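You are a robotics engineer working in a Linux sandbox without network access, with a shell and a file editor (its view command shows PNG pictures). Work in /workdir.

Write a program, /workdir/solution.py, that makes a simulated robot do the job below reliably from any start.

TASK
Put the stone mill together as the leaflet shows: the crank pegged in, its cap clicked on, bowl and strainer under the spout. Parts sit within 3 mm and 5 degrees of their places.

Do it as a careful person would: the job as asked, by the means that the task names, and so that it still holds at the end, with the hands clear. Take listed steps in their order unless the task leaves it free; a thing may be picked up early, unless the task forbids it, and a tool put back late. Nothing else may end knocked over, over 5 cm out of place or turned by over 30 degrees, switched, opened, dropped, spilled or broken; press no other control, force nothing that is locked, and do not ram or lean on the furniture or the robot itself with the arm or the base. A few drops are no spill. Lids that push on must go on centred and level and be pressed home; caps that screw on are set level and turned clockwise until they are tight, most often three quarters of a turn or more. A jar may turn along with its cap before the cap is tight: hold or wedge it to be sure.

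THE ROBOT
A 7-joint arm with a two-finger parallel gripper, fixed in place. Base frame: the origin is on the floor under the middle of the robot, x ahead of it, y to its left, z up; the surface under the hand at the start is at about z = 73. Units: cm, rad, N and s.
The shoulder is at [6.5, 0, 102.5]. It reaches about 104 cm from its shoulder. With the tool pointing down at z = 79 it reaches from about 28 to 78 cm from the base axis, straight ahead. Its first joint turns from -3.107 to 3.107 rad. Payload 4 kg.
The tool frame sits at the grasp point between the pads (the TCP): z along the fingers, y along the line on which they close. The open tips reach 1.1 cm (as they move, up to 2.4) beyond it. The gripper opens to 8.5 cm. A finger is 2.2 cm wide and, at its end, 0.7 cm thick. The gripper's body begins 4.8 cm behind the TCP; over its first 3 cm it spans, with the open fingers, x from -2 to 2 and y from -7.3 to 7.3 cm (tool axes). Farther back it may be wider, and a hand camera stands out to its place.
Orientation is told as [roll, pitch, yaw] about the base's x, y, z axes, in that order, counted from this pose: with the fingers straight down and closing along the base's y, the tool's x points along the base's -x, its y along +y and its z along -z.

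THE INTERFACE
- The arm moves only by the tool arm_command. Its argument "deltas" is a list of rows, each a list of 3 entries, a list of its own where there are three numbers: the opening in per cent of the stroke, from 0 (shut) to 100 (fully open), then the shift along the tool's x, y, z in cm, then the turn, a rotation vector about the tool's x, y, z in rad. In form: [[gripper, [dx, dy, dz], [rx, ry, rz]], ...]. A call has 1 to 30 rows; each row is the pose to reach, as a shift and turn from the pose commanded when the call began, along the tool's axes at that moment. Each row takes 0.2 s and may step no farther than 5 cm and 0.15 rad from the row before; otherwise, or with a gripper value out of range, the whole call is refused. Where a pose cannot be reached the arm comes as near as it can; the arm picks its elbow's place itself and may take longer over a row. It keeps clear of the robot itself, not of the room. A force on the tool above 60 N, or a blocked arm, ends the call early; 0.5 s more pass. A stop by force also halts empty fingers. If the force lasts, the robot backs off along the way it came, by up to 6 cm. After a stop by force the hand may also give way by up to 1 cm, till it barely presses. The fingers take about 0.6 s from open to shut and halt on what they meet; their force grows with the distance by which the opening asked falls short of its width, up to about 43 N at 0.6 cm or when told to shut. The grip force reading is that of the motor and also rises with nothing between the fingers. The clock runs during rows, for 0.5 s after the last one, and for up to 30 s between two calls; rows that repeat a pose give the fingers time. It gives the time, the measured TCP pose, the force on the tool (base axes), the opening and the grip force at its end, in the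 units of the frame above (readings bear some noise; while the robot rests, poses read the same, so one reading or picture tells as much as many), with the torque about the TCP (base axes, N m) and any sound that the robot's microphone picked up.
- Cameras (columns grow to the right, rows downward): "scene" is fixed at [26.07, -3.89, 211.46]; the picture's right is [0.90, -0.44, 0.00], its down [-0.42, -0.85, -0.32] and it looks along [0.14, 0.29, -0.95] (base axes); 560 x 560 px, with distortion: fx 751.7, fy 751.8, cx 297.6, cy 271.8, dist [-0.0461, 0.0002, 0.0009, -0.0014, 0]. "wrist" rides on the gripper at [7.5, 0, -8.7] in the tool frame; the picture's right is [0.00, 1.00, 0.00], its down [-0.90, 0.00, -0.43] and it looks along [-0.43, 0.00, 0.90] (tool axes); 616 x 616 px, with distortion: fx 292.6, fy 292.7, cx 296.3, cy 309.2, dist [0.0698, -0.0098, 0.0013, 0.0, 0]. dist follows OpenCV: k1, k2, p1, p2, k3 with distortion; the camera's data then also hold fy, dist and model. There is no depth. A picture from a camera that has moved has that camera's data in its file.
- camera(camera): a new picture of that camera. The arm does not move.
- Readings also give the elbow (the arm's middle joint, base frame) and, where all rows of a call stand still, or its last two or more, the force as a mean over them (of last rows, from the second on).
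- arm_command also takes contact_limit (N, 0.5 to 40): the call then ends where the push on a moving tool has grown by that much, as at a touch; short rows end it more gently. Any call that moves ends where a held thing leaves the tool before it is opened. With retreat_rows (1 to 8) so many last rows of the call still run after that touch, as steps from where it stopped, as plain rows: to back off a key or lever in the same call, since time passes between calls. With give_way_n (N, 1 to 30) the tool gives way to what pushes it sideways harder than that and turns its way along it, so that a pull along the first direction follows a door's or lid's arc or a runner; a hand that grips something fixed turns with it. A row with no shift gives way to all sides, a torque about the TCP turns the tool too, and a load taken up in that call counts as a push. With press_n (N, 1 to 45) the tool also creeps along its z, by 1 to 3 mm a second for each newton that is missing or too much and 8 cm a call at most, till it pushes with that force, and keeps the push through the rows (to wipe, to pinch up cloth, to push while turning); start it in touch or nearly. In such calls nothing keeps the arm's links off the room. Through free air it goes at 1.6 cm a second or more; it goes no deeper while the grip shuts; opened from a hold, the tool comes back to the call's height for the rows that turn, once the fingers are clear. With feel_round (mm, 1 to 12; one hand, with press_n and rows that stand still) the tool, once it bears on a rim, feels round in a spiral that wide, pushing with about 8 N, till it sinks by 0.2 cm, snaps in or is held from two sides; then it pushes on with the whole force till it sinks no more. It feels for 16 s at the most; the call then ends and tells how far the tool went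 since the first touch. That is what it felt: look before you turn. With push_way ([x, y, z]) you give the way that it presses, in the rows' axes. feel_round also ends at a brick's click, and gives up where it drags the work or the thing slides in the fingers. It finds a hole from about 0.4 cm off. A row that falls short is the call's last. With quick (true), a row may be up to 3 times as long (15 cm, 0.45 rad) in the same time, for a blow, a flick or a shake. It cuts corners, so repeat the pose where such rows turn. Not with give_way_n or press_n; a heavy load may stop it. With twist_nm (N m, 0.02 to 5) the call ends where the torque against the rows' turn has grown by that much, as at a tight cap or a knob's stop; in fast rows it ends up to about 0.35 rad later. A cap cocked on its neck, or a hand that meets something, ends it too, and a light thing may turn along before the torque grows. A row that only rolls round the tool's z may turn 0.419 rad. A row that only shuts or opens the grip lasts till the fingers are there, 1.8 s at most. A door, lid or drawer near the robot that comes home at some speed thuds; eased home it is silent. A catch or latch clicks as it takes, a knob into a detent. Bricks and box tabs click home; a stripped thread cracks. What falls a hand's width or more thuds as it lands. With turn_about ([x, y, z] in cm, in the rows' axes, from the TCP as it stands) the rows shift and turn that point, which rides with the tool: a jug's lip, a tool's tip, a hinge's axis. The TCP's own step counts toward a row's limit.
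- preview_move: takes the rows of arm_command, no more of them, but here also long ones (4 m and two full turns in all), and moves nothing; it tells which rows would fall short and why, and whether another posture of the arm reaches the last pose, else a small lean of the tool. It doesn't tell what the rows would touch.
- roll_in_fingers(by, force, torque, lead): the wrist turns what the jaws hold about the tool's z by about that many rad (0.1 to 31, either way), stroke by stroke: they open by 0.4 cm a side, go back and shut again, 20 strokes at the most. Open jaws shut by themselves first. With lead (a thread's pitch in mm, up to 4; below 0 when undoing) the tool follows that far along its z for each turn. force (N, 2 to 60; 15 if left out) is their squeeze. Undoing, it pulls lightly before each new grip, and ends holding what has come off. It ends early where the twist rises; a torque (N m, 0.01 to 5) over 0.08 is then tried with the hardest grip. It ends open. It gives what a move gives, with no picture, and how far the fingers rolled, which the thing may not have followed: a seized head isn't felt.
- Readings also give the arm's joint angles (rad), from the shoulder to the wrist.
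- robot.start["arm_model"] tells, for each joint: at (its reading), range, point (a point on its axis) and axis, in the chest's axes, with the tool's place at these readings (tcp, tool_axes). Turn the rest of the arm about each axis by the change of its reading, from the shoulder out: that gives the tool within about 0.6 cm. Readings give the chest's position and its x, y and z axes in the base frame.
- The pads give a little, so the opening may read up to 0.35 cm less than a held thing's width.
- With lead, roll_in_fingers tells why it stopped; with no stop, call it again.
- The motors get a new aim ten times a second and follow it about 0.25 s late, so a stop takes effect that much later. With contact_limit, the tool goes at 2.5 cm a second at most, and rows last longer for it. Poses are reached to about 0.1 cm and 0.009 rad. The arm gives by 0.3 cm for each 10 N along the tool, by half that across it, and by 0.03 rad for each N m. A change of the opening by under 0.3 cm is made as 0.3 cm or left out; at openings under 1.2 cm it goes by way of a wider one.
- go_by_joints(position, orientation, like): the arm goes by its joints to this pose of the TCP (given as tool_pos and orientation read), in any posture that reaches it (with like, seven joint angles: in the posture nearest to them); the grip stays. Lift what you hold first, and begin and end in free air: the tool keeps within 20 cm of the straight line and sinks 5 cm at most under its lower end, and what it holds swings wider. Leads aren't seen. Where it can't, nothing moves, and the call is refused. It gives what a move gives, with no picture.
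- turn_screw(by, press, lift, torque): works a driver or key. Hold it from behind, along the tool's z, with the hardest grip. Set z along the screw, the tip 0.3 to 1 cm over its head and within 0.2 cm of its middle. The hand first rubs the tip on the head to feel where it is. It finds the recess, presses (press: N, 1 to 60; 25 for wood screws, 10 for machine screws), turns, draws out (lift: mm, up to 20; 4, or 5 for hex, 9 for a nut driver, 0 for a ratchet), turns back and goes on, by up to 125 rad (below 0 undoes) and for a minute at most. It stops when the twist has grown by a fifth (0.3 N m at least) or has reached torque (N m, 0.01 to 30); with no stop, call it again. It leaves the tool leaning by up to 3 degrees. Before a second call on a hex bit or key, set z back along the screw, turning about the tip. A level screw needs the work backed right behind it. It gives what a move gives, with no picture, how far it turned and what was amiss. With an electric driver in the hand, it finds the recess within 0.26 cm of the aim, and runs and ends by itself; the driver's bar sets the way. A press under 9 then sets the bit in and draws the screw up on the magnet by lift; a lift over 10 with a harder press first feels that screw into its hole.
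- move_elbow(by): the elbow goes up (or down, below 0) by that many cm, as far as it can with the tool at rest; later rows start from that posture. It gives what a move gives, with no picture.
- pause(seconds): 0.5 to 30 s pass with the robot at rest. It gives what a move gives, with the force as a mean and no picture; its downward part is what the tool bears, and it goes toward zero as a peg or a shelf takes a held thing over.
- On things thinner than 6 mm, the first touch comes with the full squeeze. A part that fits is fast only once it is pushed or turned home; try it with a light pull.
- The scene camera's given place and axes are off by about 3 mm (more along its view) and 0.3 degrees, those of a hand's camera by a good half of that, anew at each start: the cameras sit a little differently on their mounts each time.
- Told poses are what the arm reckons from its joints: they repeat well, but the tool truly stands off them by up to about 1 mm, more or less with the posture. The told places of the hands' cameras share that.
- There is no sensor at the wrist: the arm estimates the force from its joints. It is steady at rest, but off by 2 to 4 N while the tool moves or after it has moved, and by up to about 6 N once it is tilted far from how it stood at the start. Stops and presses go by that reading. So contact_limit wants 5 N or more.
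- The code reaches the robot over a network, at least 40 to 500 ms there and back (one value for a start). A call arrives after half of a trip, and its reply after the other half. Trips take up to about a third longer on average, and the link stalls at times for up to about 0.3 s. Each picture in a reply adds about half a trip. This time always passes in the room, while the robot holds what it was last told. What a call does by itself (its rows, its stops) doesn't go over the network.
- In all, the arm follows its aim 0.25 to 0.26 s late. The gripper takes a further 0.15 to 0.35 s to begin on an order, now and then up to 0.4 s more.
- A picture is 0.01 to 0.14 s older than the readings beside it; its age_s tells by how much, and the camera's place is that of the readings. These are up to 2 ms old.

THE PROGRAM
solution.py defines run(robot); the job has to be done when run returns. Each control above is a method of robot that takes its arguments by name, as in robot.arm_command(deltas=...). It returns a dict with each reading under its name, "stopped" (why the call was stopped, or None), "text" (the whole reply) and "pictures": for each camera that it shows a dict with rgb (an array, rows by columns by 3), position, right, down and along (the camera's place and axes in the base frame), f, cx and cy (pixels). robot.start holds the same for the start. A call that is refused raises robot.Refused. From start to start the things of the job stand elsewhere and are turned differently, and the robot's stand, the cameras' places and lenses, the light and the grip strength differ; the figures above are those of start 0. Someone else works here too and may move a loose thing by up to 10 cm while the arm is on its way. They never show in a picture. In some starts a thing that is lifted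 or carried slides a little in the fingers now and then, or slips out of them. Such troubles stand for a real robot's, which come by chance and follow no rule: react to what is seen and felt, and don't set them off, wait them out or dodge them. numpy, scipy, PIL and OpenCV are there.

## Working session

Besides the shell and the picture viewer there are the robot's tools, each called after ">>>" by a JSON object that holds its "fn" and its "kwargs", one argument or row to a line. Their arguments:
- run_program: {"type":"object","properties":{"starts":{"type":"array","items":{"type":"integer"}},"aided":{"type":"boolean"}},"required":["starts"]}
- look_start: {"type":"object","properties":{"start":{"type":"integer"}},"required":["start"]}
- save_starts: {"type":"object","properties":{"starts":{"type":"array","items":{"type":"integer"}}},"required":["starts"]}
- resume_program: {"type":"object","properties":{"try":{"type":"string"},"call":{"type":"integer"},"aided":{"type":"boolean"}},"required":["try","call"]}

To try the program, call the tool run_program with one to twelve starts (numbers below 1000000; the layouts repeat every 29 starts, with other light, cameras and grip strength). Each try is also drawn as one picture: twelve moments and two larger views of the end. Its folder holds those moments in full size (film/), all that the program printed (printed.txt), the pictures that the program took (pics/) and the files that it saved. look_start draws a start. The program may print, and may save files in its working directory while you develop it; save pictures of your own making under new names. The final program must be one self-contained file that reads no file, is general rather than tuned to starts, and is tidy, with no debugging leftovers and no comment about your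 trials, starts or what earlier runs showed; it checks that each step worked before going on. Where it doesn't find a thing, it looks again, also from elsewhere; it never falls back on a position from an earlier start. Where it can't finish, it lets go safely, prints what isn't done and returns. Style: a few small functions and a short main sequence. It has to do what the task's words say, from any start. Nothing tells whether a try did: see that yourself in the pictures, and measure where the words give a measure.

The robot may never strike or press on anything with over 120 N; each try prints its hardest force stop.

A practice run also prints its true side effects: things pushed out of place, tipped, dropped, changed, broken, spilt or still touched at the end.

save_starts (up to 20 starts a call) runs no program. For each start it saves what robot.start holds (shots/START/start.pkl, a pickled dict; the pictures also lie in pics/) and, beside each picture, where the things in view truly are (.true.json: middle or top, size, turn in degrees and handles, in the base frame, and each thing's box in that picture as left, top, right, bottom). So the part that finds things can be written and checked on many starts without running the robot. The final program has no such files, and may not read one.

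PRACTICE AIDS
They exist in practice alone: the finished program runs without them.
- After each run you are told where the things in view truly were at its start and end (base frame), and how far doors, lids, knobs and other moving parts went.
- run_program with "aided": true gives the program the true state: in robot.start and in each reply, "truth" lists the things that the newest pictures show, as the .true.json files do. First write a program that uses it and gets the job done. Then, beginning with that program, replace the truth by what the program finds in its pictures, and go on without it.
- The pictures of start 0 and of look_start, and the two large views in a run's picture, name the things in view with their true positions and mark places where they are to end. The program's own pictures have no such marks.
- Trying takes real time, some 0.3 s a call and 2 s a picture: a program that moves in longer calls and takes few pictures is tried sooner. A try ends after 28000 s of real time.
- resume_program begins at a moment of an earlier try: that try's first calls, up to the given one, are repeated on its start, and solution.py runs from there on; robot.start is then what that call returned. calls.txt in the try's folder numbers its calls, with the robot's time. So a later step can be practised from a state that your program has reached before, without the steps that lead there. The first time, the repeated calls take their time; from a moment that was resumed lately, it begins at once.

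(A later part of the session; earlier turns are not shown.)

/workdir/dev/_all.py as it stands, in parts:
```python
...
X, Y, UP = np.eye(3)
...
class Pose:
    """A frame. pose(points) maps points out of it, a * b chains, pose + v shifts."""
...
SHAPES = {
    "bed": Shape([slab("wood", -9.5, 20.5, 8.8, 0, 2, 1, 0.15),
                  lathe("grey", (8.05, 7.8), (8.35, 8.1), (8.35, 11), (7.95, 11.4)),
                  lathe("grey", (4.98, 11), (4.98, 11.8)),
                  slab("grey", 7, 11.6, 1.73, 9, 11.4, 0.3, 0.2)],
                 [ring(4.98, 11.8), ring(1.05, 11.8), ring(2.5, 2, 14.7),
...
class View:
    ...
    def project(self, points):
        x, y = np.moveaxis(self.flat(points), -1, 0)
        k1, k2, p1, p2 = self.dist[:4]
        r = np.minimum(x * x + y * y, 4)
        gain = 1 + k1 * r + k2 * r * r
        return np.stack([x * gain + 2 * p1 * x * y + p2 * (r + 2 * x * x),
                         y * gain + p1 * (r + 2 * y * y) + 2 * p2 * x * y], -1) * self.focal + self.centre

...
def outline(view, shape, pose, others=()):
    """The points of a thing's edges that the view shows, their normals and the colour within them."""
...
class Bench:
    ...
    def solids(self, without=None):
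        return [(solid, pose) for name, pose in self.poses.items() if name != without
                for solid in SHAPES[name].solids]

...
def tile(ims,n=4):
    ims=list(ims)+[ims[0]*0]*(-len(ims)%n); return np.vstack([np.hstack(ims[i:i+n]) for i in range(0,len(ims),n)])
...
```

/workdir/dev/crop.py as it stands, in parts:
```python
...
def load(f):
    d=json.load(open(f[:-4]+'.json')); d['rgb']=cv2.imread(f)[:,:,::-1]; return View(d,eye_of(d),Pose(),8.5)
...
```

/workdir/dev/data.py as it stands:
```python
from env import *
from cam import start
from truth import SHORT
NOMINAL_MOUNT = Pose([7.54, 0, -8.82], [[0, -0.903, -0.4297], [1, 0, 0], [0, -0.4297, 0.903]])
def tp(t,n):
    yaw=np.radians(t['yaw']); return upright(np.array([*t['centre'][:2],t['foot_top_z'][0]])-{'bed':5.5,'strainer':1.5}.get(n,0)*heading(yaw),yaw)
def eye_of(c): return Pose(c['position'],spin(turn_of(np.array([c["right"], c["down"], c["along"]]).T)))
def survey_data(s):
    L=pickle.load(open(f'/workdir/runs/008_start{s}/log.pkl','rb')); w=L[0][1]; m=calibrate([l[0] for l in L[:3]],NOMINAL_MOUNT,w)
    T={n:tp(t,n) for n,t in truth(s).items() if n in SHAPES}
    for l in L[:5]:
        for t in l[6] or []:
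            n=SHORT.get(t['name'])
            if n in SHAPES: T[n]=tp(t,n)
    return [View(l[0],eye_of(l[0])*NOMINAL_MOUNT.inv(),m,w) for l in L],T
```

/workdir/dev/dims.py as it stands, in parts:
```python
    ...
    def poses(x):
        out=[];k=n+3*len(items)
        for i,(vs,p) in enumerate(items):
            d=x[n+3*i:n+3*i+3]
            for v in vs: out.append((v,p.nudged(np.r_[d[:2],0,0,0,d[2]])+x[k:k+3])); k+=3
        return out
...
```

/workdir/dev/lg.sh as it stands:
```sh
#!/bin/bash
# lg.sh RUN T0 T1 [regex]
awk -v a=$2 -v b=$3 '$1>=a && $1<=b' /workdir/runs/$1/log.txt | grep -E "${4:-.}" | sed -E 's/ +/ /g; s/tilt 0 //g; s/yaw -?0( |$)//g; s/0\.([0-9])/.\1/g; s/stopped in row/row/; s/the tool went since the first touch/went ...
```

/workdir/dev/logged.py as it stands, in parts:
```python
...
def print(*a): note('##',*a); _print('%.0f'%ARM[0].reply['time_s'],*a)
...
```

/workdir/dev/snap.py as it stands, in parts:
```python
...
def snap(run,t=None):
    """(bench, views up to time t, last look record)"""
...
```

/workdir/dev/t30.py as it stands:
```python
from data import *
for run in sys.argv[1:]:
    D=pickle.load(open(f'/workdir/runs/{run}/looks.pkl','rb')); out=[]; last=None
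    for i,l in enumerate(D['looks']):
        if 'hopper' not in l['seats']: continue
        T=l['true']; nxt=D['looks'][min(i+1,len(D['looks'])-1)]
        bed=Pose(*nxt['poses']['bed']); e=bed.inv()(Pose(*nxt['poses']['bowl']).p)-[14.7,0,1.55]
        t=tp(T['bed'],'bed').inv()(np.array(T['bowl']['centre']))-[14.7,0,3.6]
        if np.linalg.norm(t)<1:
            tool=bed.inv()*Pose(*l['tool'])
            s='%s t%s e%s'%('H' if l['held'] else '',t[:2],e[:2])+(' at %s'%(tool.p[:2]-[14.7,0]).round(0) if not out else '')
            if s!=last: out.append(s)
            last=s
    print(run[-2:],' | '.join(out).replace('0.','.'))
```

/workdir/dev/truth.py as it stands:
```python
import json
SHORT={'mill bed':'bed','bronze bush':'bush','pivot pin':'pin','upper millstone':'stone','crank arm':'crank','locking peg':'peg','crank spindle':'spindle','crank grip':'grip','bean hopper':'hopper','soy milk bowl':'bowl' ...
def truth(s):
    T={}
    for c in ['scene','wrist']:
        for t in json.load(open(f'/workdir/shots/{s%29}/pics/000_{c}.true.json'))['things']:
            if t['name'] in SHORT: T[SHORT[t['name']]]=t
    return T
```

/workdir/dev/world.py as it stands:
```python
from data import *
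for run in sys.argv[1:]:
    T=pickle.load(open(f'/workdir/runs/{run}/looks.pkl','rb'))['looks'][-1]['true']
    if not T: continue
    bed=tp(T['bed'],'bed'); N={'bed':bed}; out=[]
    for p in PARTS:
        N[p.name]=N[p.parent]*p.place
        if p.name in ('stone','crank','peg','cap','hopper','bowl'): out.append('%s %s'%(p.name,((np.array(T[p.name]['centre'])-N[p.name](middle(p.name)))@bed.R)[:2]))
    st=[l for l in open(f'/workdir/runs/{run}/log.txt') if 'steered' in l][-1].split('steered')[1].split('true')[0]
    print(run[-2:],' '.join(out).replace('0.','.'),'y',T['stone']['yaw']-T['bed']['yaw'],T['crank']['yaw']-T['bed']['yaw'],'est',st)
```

View /workdir/runs/041_start112/dbg0.png

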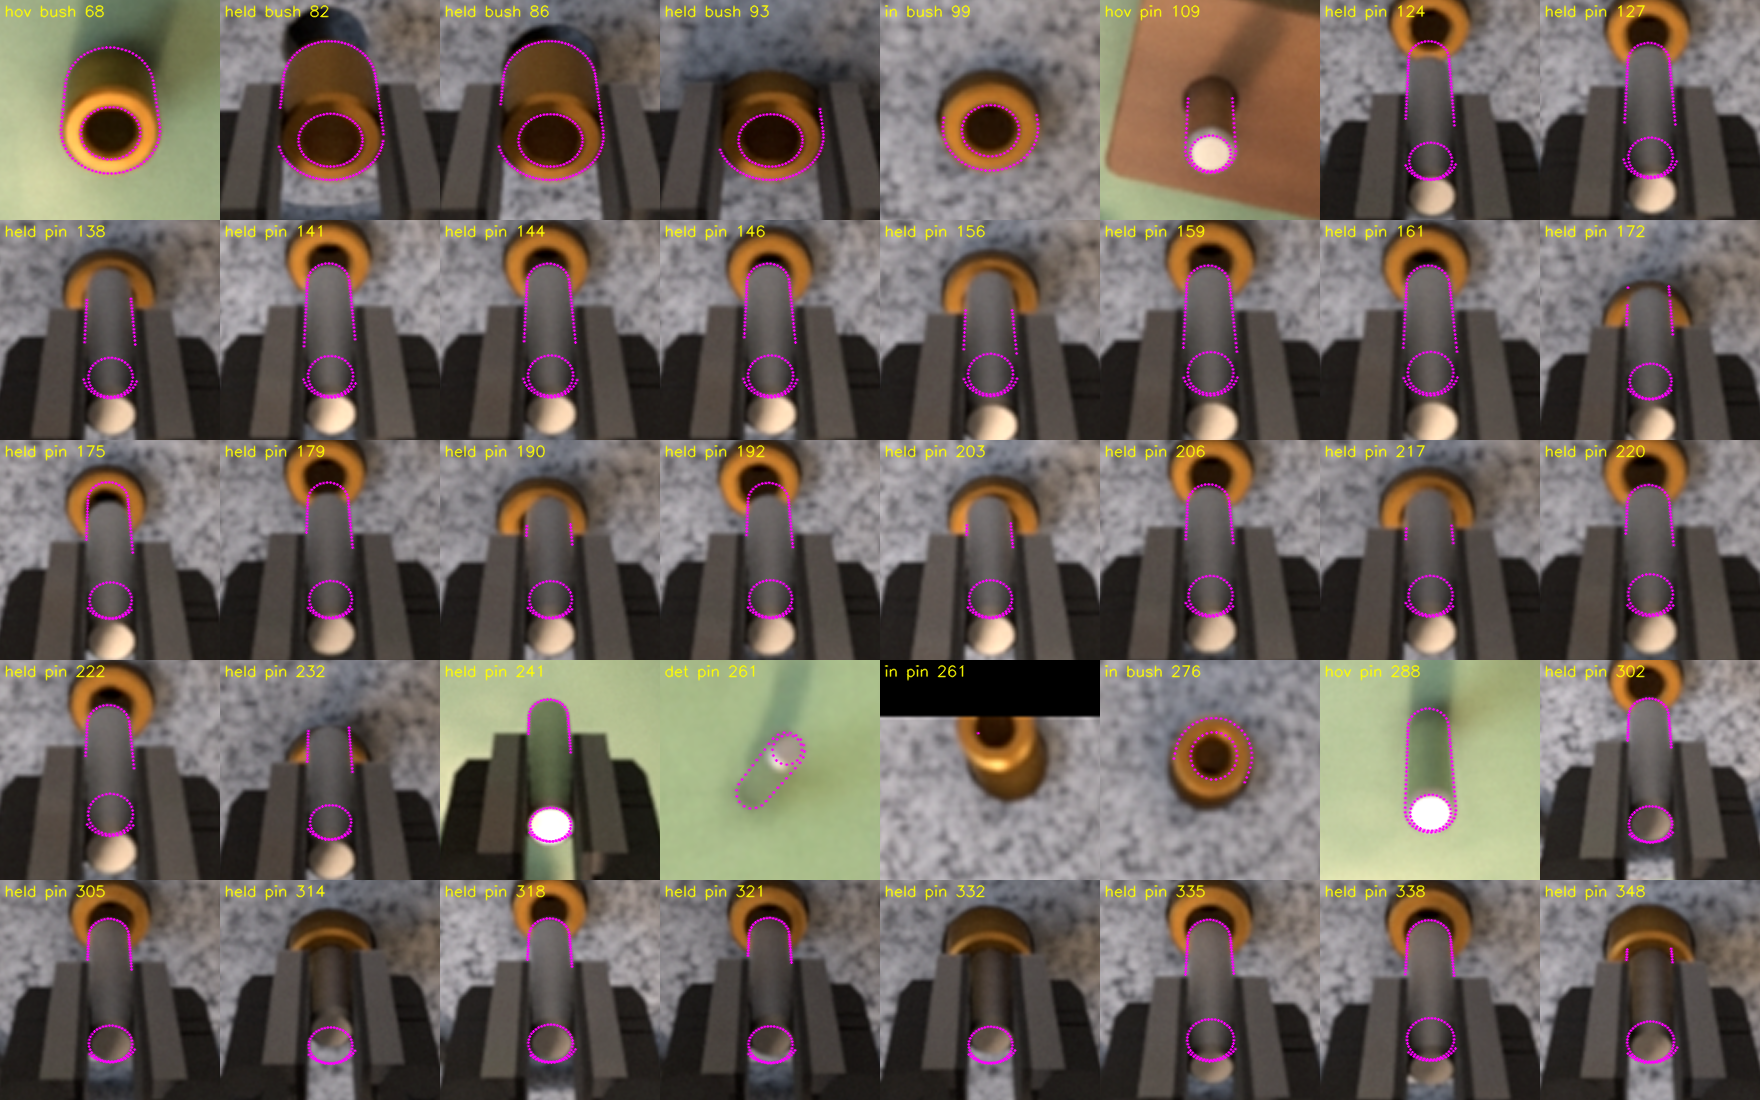

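```bash
cd /workdir/dev && python3 t30.py $(cd ../runs; ls -d 041_*); python3 world.py $(cd ../runs; ls -d 041_*); cat snap.py; cat env.py
```

```text
12 H t[-.07  .14] e[.08 .08] at [ 4. -1.] |  t[-.07  .14] e[.01 .1 ] | H t[-.07  .14] e[.01 .1 ] | H t[-.07  .14] e[-.01  .13] | H t[-.07  .14] e[-.02  .13] |  t[-.07  .14] e[-.02  .13]
13 H t[.06 .07] e[-.01  .02] at [3. 3.] |  t[.06 .07] e[ .01 -.01] | H t[.06 .07] e[ .01 -.01] | H t[.06 .07] e[.06 .05] | H t[.06 .07] e[.08 .06] | H t[ .13 -.  ] e[.08 .06] |  t[.06 .07] e[.08 .06]
14 H t[-.08  .05] e[-.01  .03] at [ 4. -1.] |  t[-.08  .05] e[-.    .03] | H t[-.08  .05] e[-.    .03] | H t[-.08  .05] e[-.05  .04] | H t[-.08  .05] e[.02 .02] |  t[-.08  .05] e[.02 .02]
15 H t[-.07 -.12] e[ .09 -.01] at [ 3. -2.] |  t[-.07 -.12] e[-.    .03] | H t[-.07 -.12] e[-.    .03] | H t[-.07 -.12] e[.2  .01] | H t[-.07 -.12] e[.27 .02] | H t[-.21 -.09] e[.27 .02] |  t[-.21 -.09] e[.27 .02] |  t[-.21 -.09] e[-.16 -.12] |  t[-.21 -.09] e[-.14 -.08] |  t[-.21 -.09] e[-.11 -.07]
16 H t[ .02 -.06] e[.05 .03] at [ 4. -1.] |  t[ .02 -.06] e[.06 .05] | H t[ .02 -.06] e[.06 .05] | H t[ .02 -.06] e[.04 .06] | H t[ .02 -.06] e[-.02  .06] |  t[ .02 -.06] e[-.02  .06]
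17 H t[ .   -.08] e[-.    .06] at [ 4. -1.] |  t[ .   -.08] e[.08 .02] | H t[ .   -.08] e[.08 .02] | H t[ .   -.08] e[ .07 -.  ] | H t[ .   -.08] e[ .1  -.05] |  t[ .   -.08] e[ .1  -.05]
18 H t[-.1   .16] e[-.03  .09] at [ 3. -3.] |  t[-.1   .16] e[.03 .1 ] | H t[-.1   .16] e[.03 .1 ] | H t[-.1   .16] e[.05 .12] | H t[-.1   .16] e[.02 .11] |  t[-.1   .16] e[.02 .11]
19 H t[.13 .  ] e[ .   -.06] at [ 4. -2.] |  t[.2  .07] e[ .16 -.02] | H t[.2  .07] e[ .16 -.02] | H t[.2  .07] e[ .11 -.04] | H t[.2  .07] e[ .15 -.05] |  t[.2  .07] e[ .15 -.05]
20 H t[-.01  .02] e[.02 .01] at [ 4. -1.] |  t[-.01  .02] e[-.01  .05] | H t[-.01  .02] e[-.01  .05] | H t[-.01  .02] e[.01 .05] | H t[-.01  .02] e[-.    .04] |  t[-.01  .02] e[-.    .04]
21 H t[.06 .11] e[-.01  .04] at [3. 3.] |  t[.06 .11] e[.02 .09] | H t[.06 .11] e[.02 .09] | H t[.06 .11] e[.06 .16] | H t[.06 .11] e[.03 .16] |  t[.06 .11] e[.03 .16]
22 H t[-.15 -.02] e[.03 .07] at [ 3. -3.] |  t[-.15 -.02] e[-.02  .05] | H t[-.15 -.02] e[-.02  .05] | H t[-.15 -.02] e[-.13  .02] |  t[-.15 -.02] e[-.13  .02]
23 H t[ .37 -.16] e[ .06 -.02] at [ 4. -2.] |  t[ .19 -.07] e[.13 .04] | H t[ .19 -.07] e[.13 .04] | H t[ .19 -.07] e[-.12  .08] | H t[ .19 -.07] e[ .05 -.04] | H t[ .41 -.07] e[ .05 -.04] | H t[ .28 -.12] e[ .05 -.04] | H t[ .28 -.12] e[.09 .04] | H t[ .37 -.16] e[.09 .04] | H t[ .28 -.12] e[.09 .04] | H t[ .28 -.12] e[.19 .04] | H t[ .37 -.16] e[.21 .04] | H t[ .15 -.16] e[.21 .04] | H t[ .15 -.16] e[.05 .03] | H t[ .19 -.07] e[.05 .03] | H t[ .15 -.16] e[.05 .03] | H t[ .15 -.16] e[.07 .04] | H t[ .19 -.07] e[.07 .04] | H t[ .15 -.16] e[.07 .04] | H t[ .15 -.16] e[.08 .03] | H t[ .19 -.07] e[.08 .03] | H t[ .15 -.16] e[.08 .03] | H t[ .15 -.16] e[.07 .03] | H t[ .15 -.16] e[.07 .04] | H t[-.12 -.25] e[.07 .04] |  t[-.12 -.25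] e[.07 .04] |  t[-.12 -.25] e[-.05 -.16] |  t[-.12 -.25] e[-.09 -.09] | H t[-.12 -.25] e[-.09 -.09] | H t[-.12 -.25] e[-.3  -.09] | H t[-.12 -.25] e[-.04  .05] | H t[-.12 -.25] e[-.18 -.09] | H t[-.12 -.25] e[-.17 -.09] | H t[-.08 -.16] e[-.17 -.09] | H t[-.12 -.25] e[-.17 -.09] | H t[-.12 -.25] e[-.13 -.09] | H t[-.08 -.16] e[-.13 -.09] |  t[-.12 -.25] e[-.13 -.09]
12 stone [-.03  .04] crank [-.05  .06] peg [-.03  .07] cap [-.03  .13] hopper [.03 .02] bowl [-.07  .14] y 1.0 -1.0 est  [-0.    0.03  0.01] 
13 stone [-.02  .  ] crank [-.09  .  ] peg [-.  .] cap [.02 .07] hopper [-.03  .  ] bowl [.06 .07] y 0.0 0.0 est  [-0.    0.04  0.  ] 
14 stone [-.09  .03] crank [-.09  .07] peg [-.07  .09] cap [-.12  .2 ] hopper [-.1   .12] bowl [-.08  .05] y 0.0 -1.0 est  [-0.    0.08  0.  ] 
15 stone [-.05 -.  ] crank [-.01  .07] peg [-.02  .03] cap [-.03  .11] hopper [-.03 -.1 ] bowl [-.21 -.09] y -1.0 -1.0 est  [-0.    0.09  0.01] 
16 stone [-.11  .1 ] crank [-.06  .2 ] peg [-.03  .07] cap [-.11  .19] hopper [-.04  .08] bowl [ .02 -.06] y -1.0 -1.0 est  [-0.    0.1   0.01] 
17 stone [-.14  .09] crank [-.11 -.02] peg [-.07  .02] cap [-.18  .09] hopper [-.14  .14] bowl [ .   -.08] y 1.0 0.0 est  [-0.    0.09  0.01] 
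18 stone [-.1  . ] crank [-.19  .18] peg [-.15  .04] cap [-.25  .23] hopper [-.1   .05] bowl [-.1   .16] y 0.0 -2.0 est  [-0.    0.08  0.01] 
19 stone [ .06 -.07] crank [.06 .  ] peg [.14 .  ] cap [.09 .  ] hopper [.11 .  ] bowl [.2  .07] y 0.0 -1.0 est  [-0.    0.03  0.01] 
20 stone [-.02  .05] crank [-.02  .14] peg [-.    .12] cap [-.06  .3 ] hopper [.04 .02] bowl [-.01  .02] y 0.0 -1.0 est  [-0.    0.07  0.01] 
21 stone [-.16 -.06] crank [-.09 -.01] peg [-.01 -.03] cap [-.06  .03] hopper [-.17  .04] bowl [.06 .11] y 0.0 -1.0 est  [-0.    0.11  0.01] 
22 stone [-.16  .1 ] crank [-.16  .15] peg [-.14  .02] cap [-.12  .2 ] hopper [-.1   .12] bowl [-.15 -.02] y 0.0 -1.0 est  [-0.   0.1  0. ] 
23 stone [.04 .09] crank [-.04  .18] peg [.02 .11] cap [-.11  .25] hopper [-.06  .11] bowl [-.12 -.25] y 0.0 -1.0 est  [-0.    0.09  0.01] 
from data import *
def snap(run,t=None):
    """(bench, views up to time t, last look record)"""
    D=pickle.load(open(f'/workdir/runs/{run}/looks.pkl','rb')); files=sorted(glob.glob(f'/workdir/runs/{run}/pics/*_wrist.png'),key=lambda f:int(os.path.basename(f).split('_')[0]))[1:]
    L=[(l,f) for l,f in zip(D['looks'],files) if t is None or l['t']<=t+.6]
    b=Bench(); b.table=Pose(*D['table']); b.half_length=D['half']; b.azimuth=D['azimuth']; b.ground=D['ground'].astype('f4'); l=L[-1][0]
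    b.poses={n:Pose(*p) for n,p in l['poses'].items()}; b.mounted|=set(l.get('seats',())); b.site=Pose(*l['site']) if 'site' in l else b.poses.get('bed')
    def view(k):
        l,f=L[k]; d=json.load(open(f[:-4]+'.json')); d['rgb']=cv2.imread(f)[:,:,::-1]
        return View(d,Pose(*l['tool']),Pose(*D['mount']),l['width'])
    return b,view,l
import glob,sys,pickle,os,time,json
sys.path.insert(0,'/workdir/dev')
exec(compile(''.join(open(f).read() for f in sorted(glob.glob('/workdir/src/*.py')))+open('/workdir/dev/draw.py').read(),'/workdir/dev/_all.py','exec'))
open('/workdir/dev/_all.py','w').write(''.join(open(f).read() for f in sorted(glob.glob('/workdir/src/*.py')))+open('/workdir/dev/draw.py').read())
from truth import truth
```

```bash
cd /workdir && W=220 dev/lg.sh 041_start123 540 860 | head -130
```

```text
 548 hover hopper (6.73 45.77 73.46 yaw 92.4 tilt .7) .86 moved .43 err [.14 .19 .16] tilt 0
 556 took hopper w 5.41 short .03
 564 held hopper s.65 slid [ .02 .14 -.03] [-.5 1.1 -0. ] misfit [3.31 .05 .02] err [.19 .02 .18] tilt 1
 564 mill bed s.89 err [.28 .08 .26] yaw -1 | bed s.90 err [.28 .07 .28] yaw -1 | stone s.80 err [.28 .06 .29] 
 567 held hopper s.74 slid [ .01 .01 -.01] [-.3 .1 0. ] misfit [1.67 .06 .01] err [ .25 -.01 .16] tilt 1
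 567 mill bed s.90 err [.27 .06 .24] yaw -1 | stone s.77 err [.27 .05 .25] 
 573 held hopper s.72 slid [ 0. 0. -0.] [-.2 .1 0. ] misfit [-.07 .06 0. ] err [ .24 -.03 .18] tilt 0
 573 pushed hopper True left -.07 F [ .3 -.3 3.1]
 578 in_place hopper .99 misfit [-.08 .06 0. ] err [ .26 -.02 .19] bed s.90 err [.3 .09 .25] yaw -1 | stone s.71 err [.32 .08 .27] 
 578 plan bowl .70 lean 9 w .40 target None shift None q [ .64 .83 -.05 .77 .02 1.55 .01]
 589 hover bowl (72.45 7.96 72.87 yaw -76.1 tilt .7) .63 moved .34 err [ .07 -.03 -.13] tilt 0
 596 took bowl w .55 short .02
 603 held bowl s.74 slid [ .01 -.01 .8 ] [ .3 -1.5 .1] misfit [1.65 3.68 .02] err [-0. .16 -.23] tilt 1
 603 mill bed s.37 err [ .16 -.16 .3 ] | bed s.35 err [ .15 -.16 .31] yaw -1
 605 held bowl s.66 slid [ .01 .01 -.01] [-.1 -.3 0. ] misfit [1.06 2.5 .01] err [ .05 .1 -.2 ] tilt 2
 605 mill bed s.38 err [ .17 -.15 .29] 
 610 ! ['row 9: contact'] F [ 1.8 1.1 -.8] z 8.2 w .53
 610 held bowl s.71 slid [ .01 .02 -.03] [-.1 -0. 0. ] misfit [-.15 .06 0. ] err [ .09 .17 -.22] tilt 2
 610 pushed bowl True left -.17 F [ 1.8 1.1 -.8]
 615 in_place bowl .71 misfit [-.25 .14 .01] err [ .17 .02 -.2 ] tilt 6 bed s.71 err [ .17 -.05 .23] yaw -1
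 615 plan strainer 1.09 lean 0 w 1.60 target None shift None q [ .26 .8 -.1 1.32 -.09 .96 -.15]
 626 hover strainer (5.17 7.45 73.21 yaw 76.4 tilt .3) .96 moved .48 err [-.18 -.2 .29] 
 634 took strainer w 1.61 short .00
 645 held strainer s.78 slid [ .06 .13 -.04] [-.5 .1 .6] misfit [4.1 4.08 .01] err [.09 .19 .26] tilt 1 yaw -1
 645 mill bed s.99 err [ .1 -.01 .29] | bed s1.00 err [.11 .02 .33] | bowl s.61 err [.05 .34 .16] tilt 6
 648 held strainer s.81 slid [-0. -0. -0.] [-.2 0. -.1] misfit [2.54 2.46 0. ] err [.02 .28 .28] tilt 1 
 648 mill bed s.95 err [.08 .01 .27] | bowl s.83 err [-.03 .13 .1 ] tilt 6
 655 ! ['row 18: contact'] F [ 2.4 -.8 -.2] z 81.1 w 1.61
 655 held strainer s.90 slid [-.03 0. -.02] [-.2 .8 -.2] misfit [.46 .16 .02] err [.09 .22 .21] tilt 1 
 655 pushed strainer False left .43 F [ 2.4 -.8 -.2]
 657 held strainer s.82 slid [-.01 -0. .21] [-.2 -2.4 -.2] misfit [3.11 .09 .04] err [-0. .29 .24] tilt 2 
 657 mill bed s.74 err [.08 .05 .27] yaw -1 | bowl s.00 err [-.03 .26 .09] tilt 6
 659 held strainer s.82 slid [-0. -.01 .02] [-.2 -.3 -.2] misfit [2.77 2.46 .01] err [.05 .24 .23] tilt 1 yaw 1
 659 mill bed s.90 err [.09 .08 .28] | bowl s.83 err [.08 .3 .11] tilt 6
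 664 ! ['row 11: contact'] F [ 2.4 -.6 -.9] z 81.8 w 1.61
 664 held strainer s.94 slid [-.02 -0. -.01] [-.2 .5 -.2] misfit [1.16 .13 .01] err [-.02 .27 .24] tilt 1 yaw 1
 664 pushed strainer False left 1.16 F [ 2.4 -.6 -.9]
 667 held strainer s.83 slid [-.03 .02 .21] [-.4 -2.2 -0. ] misfit [3.1 .24 .04] err [.08 .23 .24] tilt 2 
 667 mill bed s.72 err [ .13 -.03 .27] | bowl s.00 err [.12 .19 .1 ] tilt 6
 669 held strainer s.84 slid [-0. -.01 .04] [-.2 -.6 -.1] misfit [2.83 2.5 .01] err [.03 .22 .3 ] tilt 1 
 669 mill bed s.98 err [.03 .14 .3 ] | bowl s.85 err [.07 .27 .13] tilt 6
 670 held strainer s.87 slid [-0. -0. -0.] [-.1 0. -.2] misfit [2.56 2.48 .01] err [.1 .19 .26] tilt 1 yaw 1
 670 mill bed s.97 err [.04 .16 .28] | bowl s.78 err [.09 .37 .01] tilt 5
 677 ! ['row 15: contact'] F [2.6 1.5 1.2] z 81.3 w 1.61
 677 held strainer s.96 slid [-.03 0. -.02] [-0. .8 0. ] misfit [.66 .16 .02] err [.07 .17 .22] tilt 2 yaw 1
 677 pushed strainer False left .62 F [2.6 1.5 1.2]
 680 held strainer s.89 slid [-.03 0. .18] [-.1 -2.3 -.1] misfit [3.08 .09 .04] err [.04 .25 .22] tilt 2 
 680 mill bed s.75 err [.05 .09 .27] | bowl s.00 err [.2 .1 .09] tilt 5
 681 held strainer s.86 slid [ .01 -0. .04] [ 0. -.8 -.1] misfit [2.77 2.47 .01] err [.08 .24 .25] tilt 1 yaw 1
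 681 mill bed s.96 err [.04 .14 .3 ] | bowl s.86 err [.1 .29 .13] tilt 5
 688 ! ['row 15: contact'] F [ 1.5 -.2 2.7] z 81.2 w 1.61
 688 held strainer s.94 slid [-.02 -0. -.02] [-0. .7 0. ] misfit [.62 .16 .01] err [.1 .23 .3 ] tilt 1 yaw 1
 688 pushed strainer False left .61 F [ 1.5 -.2 2.7]
 691 held strainer s.90 slid [-.06 -0. .22] [-.1 -2.4 0. ] misfit [3.1 .18 .04] err [.06 .21 .27] tilt 3 yaw 1
 691 mill bed s.73 err [.07 .07 .28] | bowl s.00 err [.13 .22 .11] tilt 5
 693 held strainer s.90 slid [-0. -0. .02] [ 0. -.3 -0. ] misfit [2.74 2.48 .01] err [.11 .18 .21] tilt 2 yaw 1
 693 mill bed s.90 err [.05 .12 .29] | bowl s1.00 err [.14 .25 .12] tilt 5
 699 ! ['row 16: contact'] F [ 2.1 -1.8 1. ] z 81.2 w 1.61
 699 held strainer s.93 slid [-.02 -0. -.01] [.1 .5 .1] misfit [.6 .07 .01] err [.13 .18 .28] tilt 1 yaw 1
 699 pushed strainer False left .58 F [ 2.1 -1.8 1. ]
 702 held strainer s.90 slid [-.03 -.01 .14] [-0. -2. -0.] misfit [3.11 .27 .04] err [.08 .18 .27] tilt 3 
 702 mill bed s.67 err [.07 .07 .29] | bowl s.00 err [.16 .2 .12] tilt 5
 704 held strainer s.87 slid [.01 0. .04] [ .1 -.9 -.1] misfit [2.81 2.41 .01] err [.12 .22 .31] tilt 2 yaw 1
 704 mill bed s1.00 err [.05 .12 .33] | bowl s.97 err [.12 .26 .16] tilt 5
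 706 held strainer s.85 slid [0. 0. 0.] [ .1 -.1 -0. ] misfit [2.51 2.52 0. ] err [.1 .19 .34] tilt 1 yaw 1
 706 mill bed s.93 err [.06 .13 .31] | bowl s.97 err [.13 .25 .14] tilt 5
 712 ! ['row 13: contact'] F [1.2 .2 .2] z 81.6 w 1.61
 712 held strainer s.92 slid [-.02 0. -.01] [0. .6 0. ] misfit [1.1 .37 .01] err [.14 .17 .3 ] tilt 1 
 712 pushed strainer False left 1.08 F [1.2 .2 .2]
 714 held strainer s.90 slid [-.08 .02 .19] [-.1 -1.9 .2] misfit [3.12 .37 .03] err [.11 .22 .28] tilt 2 yaw 1
 714 mill bed s.69 err [ .1 -.02 .31] | bowl s.00 err [.17 .1 .14] tilt 5
 716 held strainer s.88 slid [ .01 -.01 .01] [ 0. -.3 0. ] misfit [2.72 2.55 0. ] err [.12 .15 .24] tilt 1 yaw 1
 716 mill bed s.91 err [.05 .11 .32] | bowl s.98 err [.12 .24 .14] tilt 5
 718 held strainer s.90 slid [-0. -0. -0.] [0. 0. 0.] misfit [2.61 2.48 .01] err [.15 .19 .31] tilt 1 yaw 1
 718 mill bed s.97 err [.07 .1 .3 ] | bowl s.99 err [.14 .23 .12] tilt 5
 725 ! ['row 16: contact'] F [ 2.1 -.4 .3] z 81.1 w 1.61
 725 held strainer s.91 slid [-.01 -0. -0. ] [.1 .2 .1] misfit [.63 .23 .01] err [.12 .12 .32] tilt 1 
 725 pushed strainer False left .61 F [ 2.1 -.4 .3]
 727 ## strainer: it does not go in
 735 held strainer s.97 slid [-.69 -.03 1.2 ] [ .9 -13.6 .1] misfit [-3.26 17.42 2.03] err [ .02 -.11 .25] tilt 15 yaw 1
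 740 ! ['row 6: contact'] F [ 3. -1.3 -.7] z 76.5 w 1.61
 754 detect strainer (66.66 1.92 73.19 yaw 179.6 tilt .2) .93 err [ .16 -.07 .26] 
 754 in_place strainer .03 misfit [-.65 .03 .03] err [-4.54 15.06 3.46] yaw 118 bed s.69 err [ .13 -.05 .31] yaw -1 | bowl s.84 err [ .17 -.1 .33] tilt 0
 766 in_place bowl .93 misfit [-.11 .12 .01] err [ .23 -0. .27] bed s.90 err [ .14 -.02 .36] 
 766 in_place hopper 1.00 misfit [-.07 .04 0. ] err [ .13 -.1 .31] bed s.90 err [ .14 -.02 .36] | stone s.88 err [ .17 -0. .37] yaw -1
 766 in_place peg 1.00 misfit [-.01 .06 0. ] err [ .13 -.03 .41] bed s.90 err [ .13 -.02 .36] | stone s.87 err [ .17 -0. .37] yaw -1
 766 reviewed; to do ['strainer'] set()
 766 plan strainer .30 lean 0 w 1.60 target None shift None q [ .59 .21 -.19 1.92 .08 .58 -.06]
 779 hover strainer (66.68 1.85 73.20 yaw 179.6 tilt .2) .99 moved .08 err [ .18 -.14 .27] 
 786 took strainer w 1.61 short -.00
 793 held strainer s.86 slid [ .02 .16 -.01] [-.6 -.5 .7] misfit [4.14 4.06 .02] err [-.01 .24 .16] 
 793 mill bed s.94 err [ .11 -.02 .26] | bed s.98 err [ .11 -.03 .25] | bowl s1.00 err [.11 .18 .28] tilt 0
 796 held strainer s.81 slid [-0. -0. -.01] [-.2 .1 -.1] misfit [2.63 2.47 .01] err [.04 .24 .29] yaw -1
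 796 mill bed s.94 err [.09 .01 .27] | bowl s.46 err [.33 .04 .3 ] tilt 0
 803 ! ['row 19: contact'] F [ .8 .9 -.1] z 81.1 w 1.61
 803 held strainer s.91 slid [-.03 -.01 -.02] [-.1 .7 -.2] misfit [.58 .07 .02] err [.05 .22 .23] tilt 1 
 803 pushed strainer False left .54 F [ .8 .9 -.1]
 806 held strainer s.84 slid [-0. -.01 .18] [-.4 -2. -.2] misfit [3.08 .1 .04] err [.05 .23 .2 ] tilt 2 
 806 mill bed s.68 err [.07 .05 .26] | bowl s.00 err [.31 .07 .29] tilt 0
 807 held strainer s.87 slid [ 0. -0. .03] [-.1 -.4 -.1] misfit [2.8 2.44 .01] err [.08 .24 .25] tilt 1 
 807 mill bed s.91 err [.06 .12 .28] | bowl s.96 err [.11 .22 .31] tilt 0
 809 held strainer s.86 slid [-0. -0. 0.] [-.1 -0. -.1] misfit [2.59 2.5 .01] err [.07 .28 .27] tilt 1 
 809 mill bed s.96 err [.07 .11 .25] | bowl s.95 err [.12 .2 .28] tilt 0
 816 ! ['row 16: contact'] F [1.2 .4 .2] z 81.1 w 1.61
 816 held strainer s.91 slid [-.02 -0. -.02] [-.2 .5 -.2] misfit [.58 .25 .01] err [.08 .24 .22] tilt 1 yaw 1
 816 pushed strainer False left .54 F [1.2 .4 .2]
 819 held strainer s.86 slid [-.01 .03 .13] [-.2 -1.3 -0. ] misfit [3.08 .18 .03] err [.07 .27 .18] tilt 2 
 819 mill bed s.69 err [.05 .08 .26] | bowl s.00 err [.11 .17 .29] tilt 0
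 821 held strainer s.85 slid [ 0. -.01 .02] [-.1 -.3 -.2] misfit [2.78 2.45 0. ] err [.01 .25 .24] tilt 1 
 821 mill bed s.90 err [.04 .13 .28] | bowl s.90 err [.11 .19 .31] tilt 0
 828 ! ['row 20: contact'] F [ 2.1 -.2 -1.5] z 8.6 w 1.61
 828 held strainer s.94 slid [-.03 -0. -.02] [-0. .7 -.1] misfit [.04 .14 .01] err [.04 .24 .2 ] tilt 1 
 828 pushed strainer True left .03 F [ 2.1 -.2 -1.5]
 833 in_place strainer .90 misfit [.06 .1 0. ] err [.1 .19 .34] yaw 1 bed s.70 err [.04 .12 .29] yaw -1 | bowl s.00 err [.1 .18 .32] tilt 0
 846 in_place strainer .92 misfit [-.06 .01 .01] err [ .23 -.03 .29] bed s.87 err [ .14 -.01 .34] | bowl s.00 err [.22 .05 .37] tilt 0
 846 in_place hopper 1.00 misfit [-.08 .05 0. ] err [ .14 -.09 .28] bed s.87 err [ .14 -.01 .34] | stone s.84 err [ .16 -.01 .35] yaw -1
 846 in_place peg 1.00 misfit [-.04 .1 .01] err [ .15 -0. .35] bed s.87 err [ .14 -.01 .34] | stone s.84 err [ .16 -.01 .35] yaw -2
 846 reviewed; to do [] set()
 846 ## The mill is put together.
 846 cpu 142.63
```

```bash
cd /workdir/dev && cat draw.py; cat > t37.py <<'EOF'
from snap import *
ims=[]
for run,ts in (('041_start123',(589,603,605,610,615,648)),('041_start115',(651,662,664,669,674,704))):
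    for t in ts:
        b,view,l=snap(run,t); v=view(-1); b2,_,_=snap(run,t+4)
        im=v.rgb[:,:,::-1].astype('u1').copy(); im=cv2.resize(im,None,fx=2,fy=2,interpolation=cv2.INTER_CUBIC)
        for n,c in (('bowl',(255,0,255)),('bed',(0,255,255))):
            pose=v.tool*Pose(*l['held']) if n=='bowl' and l['held'] and 'bowl' not in b.mounted else b.poses[n]
            b.poses[n]=pose
            pts,_,_=outline(v,SHAPES[n],pose,b.solids(without=n))
            for p in v.project(pose(pts))[::2]: cv2.circle(im,tuple((p*2+.5).astype(int)),1,c,-1)
        ims.append(cv2.resize(im[:900,100:1132],None,fx=.62,fy=.62,interpolation=cv2.INTER_AREA))
cv2.imwrite('/tmp/a.png',np.vstack([np.hstack(ims[0:3]),np.hstack(ims[3:6])]))
cv2.imwrite('/tmp/b.png',np.vstack([np.hstack(ims[6:9]),np.hstack(ims[9:12])]))
EOF
python3 t37.py
```

```text
def show(view,shape,pose,size=420,others=(),label=''):
    a,n,_=outline(view,shape,pose,others); uv=view.project(pose(a))
    allp=view.project(pose(np.vstack([s.points for s in shape.solids]))).clip(0,len(view.rgb))
    c=(allp.max(0)+allp.min(0))/2; z=min(7,size/((allp.max(0)-allp.min(0)).max()+36))
    M=np.array([[z,0,size/2-c[0]*z],[0,z,size/2-c[1]*z]]); im=cv2.warpAffine(np.clip(view.rgb[:,:,::-1]*1.2,0,255).astype('u1'),M,(size,size),flags=cv2.INTER_CUBIC)
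    for q in uv*z+M[:,2]: cv2.circle(im,tuple(np.round(q*8).astype(int)),6,(255,0,255),-1,cv2.LINE_AA,3)
    cv2.putText(im,label,(4,16),0,.5,(0,255,255),1,cv2.LINE_AA)
    return im
def tile(ims,n=4):
    ims=list(ims)+[ims[0]*0]*(-len(ims)%n); return np.vstack([np.hstack(ims[i:i+n]) for i in range(0,len(ims),n)])
Pose.__repr__=lambda s:'(%.2f %.2f %.2f yaw %.1f tilt %.1f)'%(*s.p,np.degrees(s.yaw),np.degrees(s.tilt))
np.set_printoptions(precision=2,suppress=True,linewidth=170)
```

View /tmp/a.png

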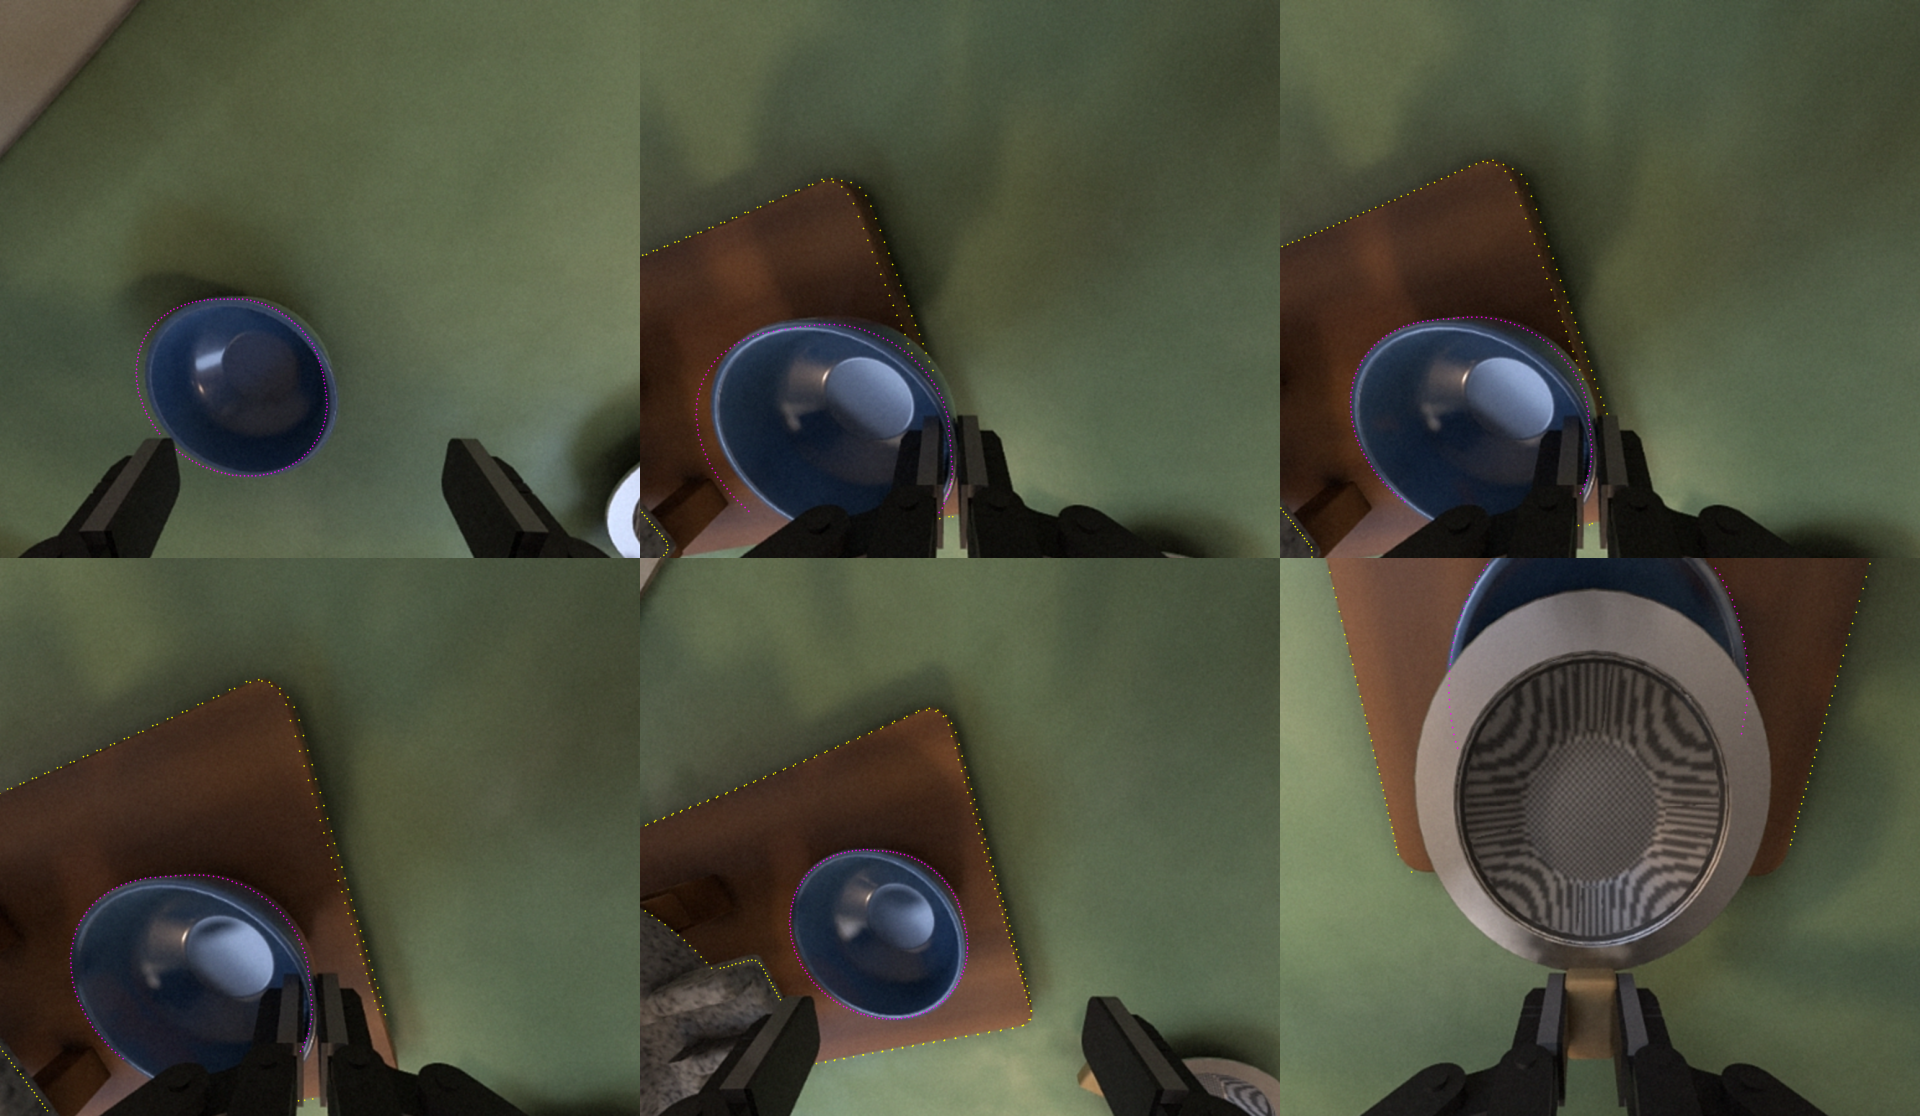

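```bash
cd /workdir/dev && python3 -c "
from snap import *
b,view,l=snap('041_start123',589); print(l['true']['bowl']); print(l['true']['bed']); print(l['true']['pin'])
ims=[]
for run,t in (('041_start123',589),('041_start123',605),('041_start115',664),('041_start115',674),('041_start120',600),('041_start118',780)):
    D=pickle.load(open(f'/workdir/runs/{run}/looks.pkl','rb'))
    if run[-2:] in('20','18'): t=[l['t'] for l in D['looks'] if l['held'] and 'hopper' in l['seats'] and 'bowl' not in l['seats']][2]
    b,view,l=snap(run,t); v=view(-1); c=v.project(np.array(l['true']['bowl']['centre'])+UP)
    z=3.6; M=np.array([[z,0,320-c[0]*z],[0,z,320-c[1]*z]])
    ims.append(cv2.warpAffine(np.clip(v.rgb[:,:,::-1]*1.5,0,255).astype('u1'),M,(640,640),flags=cv2.INTER_CUBIC))
cv2.imwrite('/tmp/a.png',tile(ims,3))
"
```

```text
{'name': 'soy milk bowl', 'centre': [72.4, 8.0, 75.1], 'size': [8.8, 8.8, 4.2], 'yaw': 138.0, 'tilt': 0, 'foot_top_z': [73.0, 77.2]}
{'name': 'mill bed', 'centre': [55.6, 35.7, 78.9], 'size': [30.0, 17.6, 11.8], 'yaw': -63.0, 'tilt': 0, 'foot_top_z': [73.0, 84.8]}
{'name': 'pivot pin', 'centre': [53.2, 40.6, 85.6], 'size': [1.0, 1.0, 4.4], 'yaw': -68.0, 'tilt': 1, 'foot_top_z': [83.4, 87.8]}
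```

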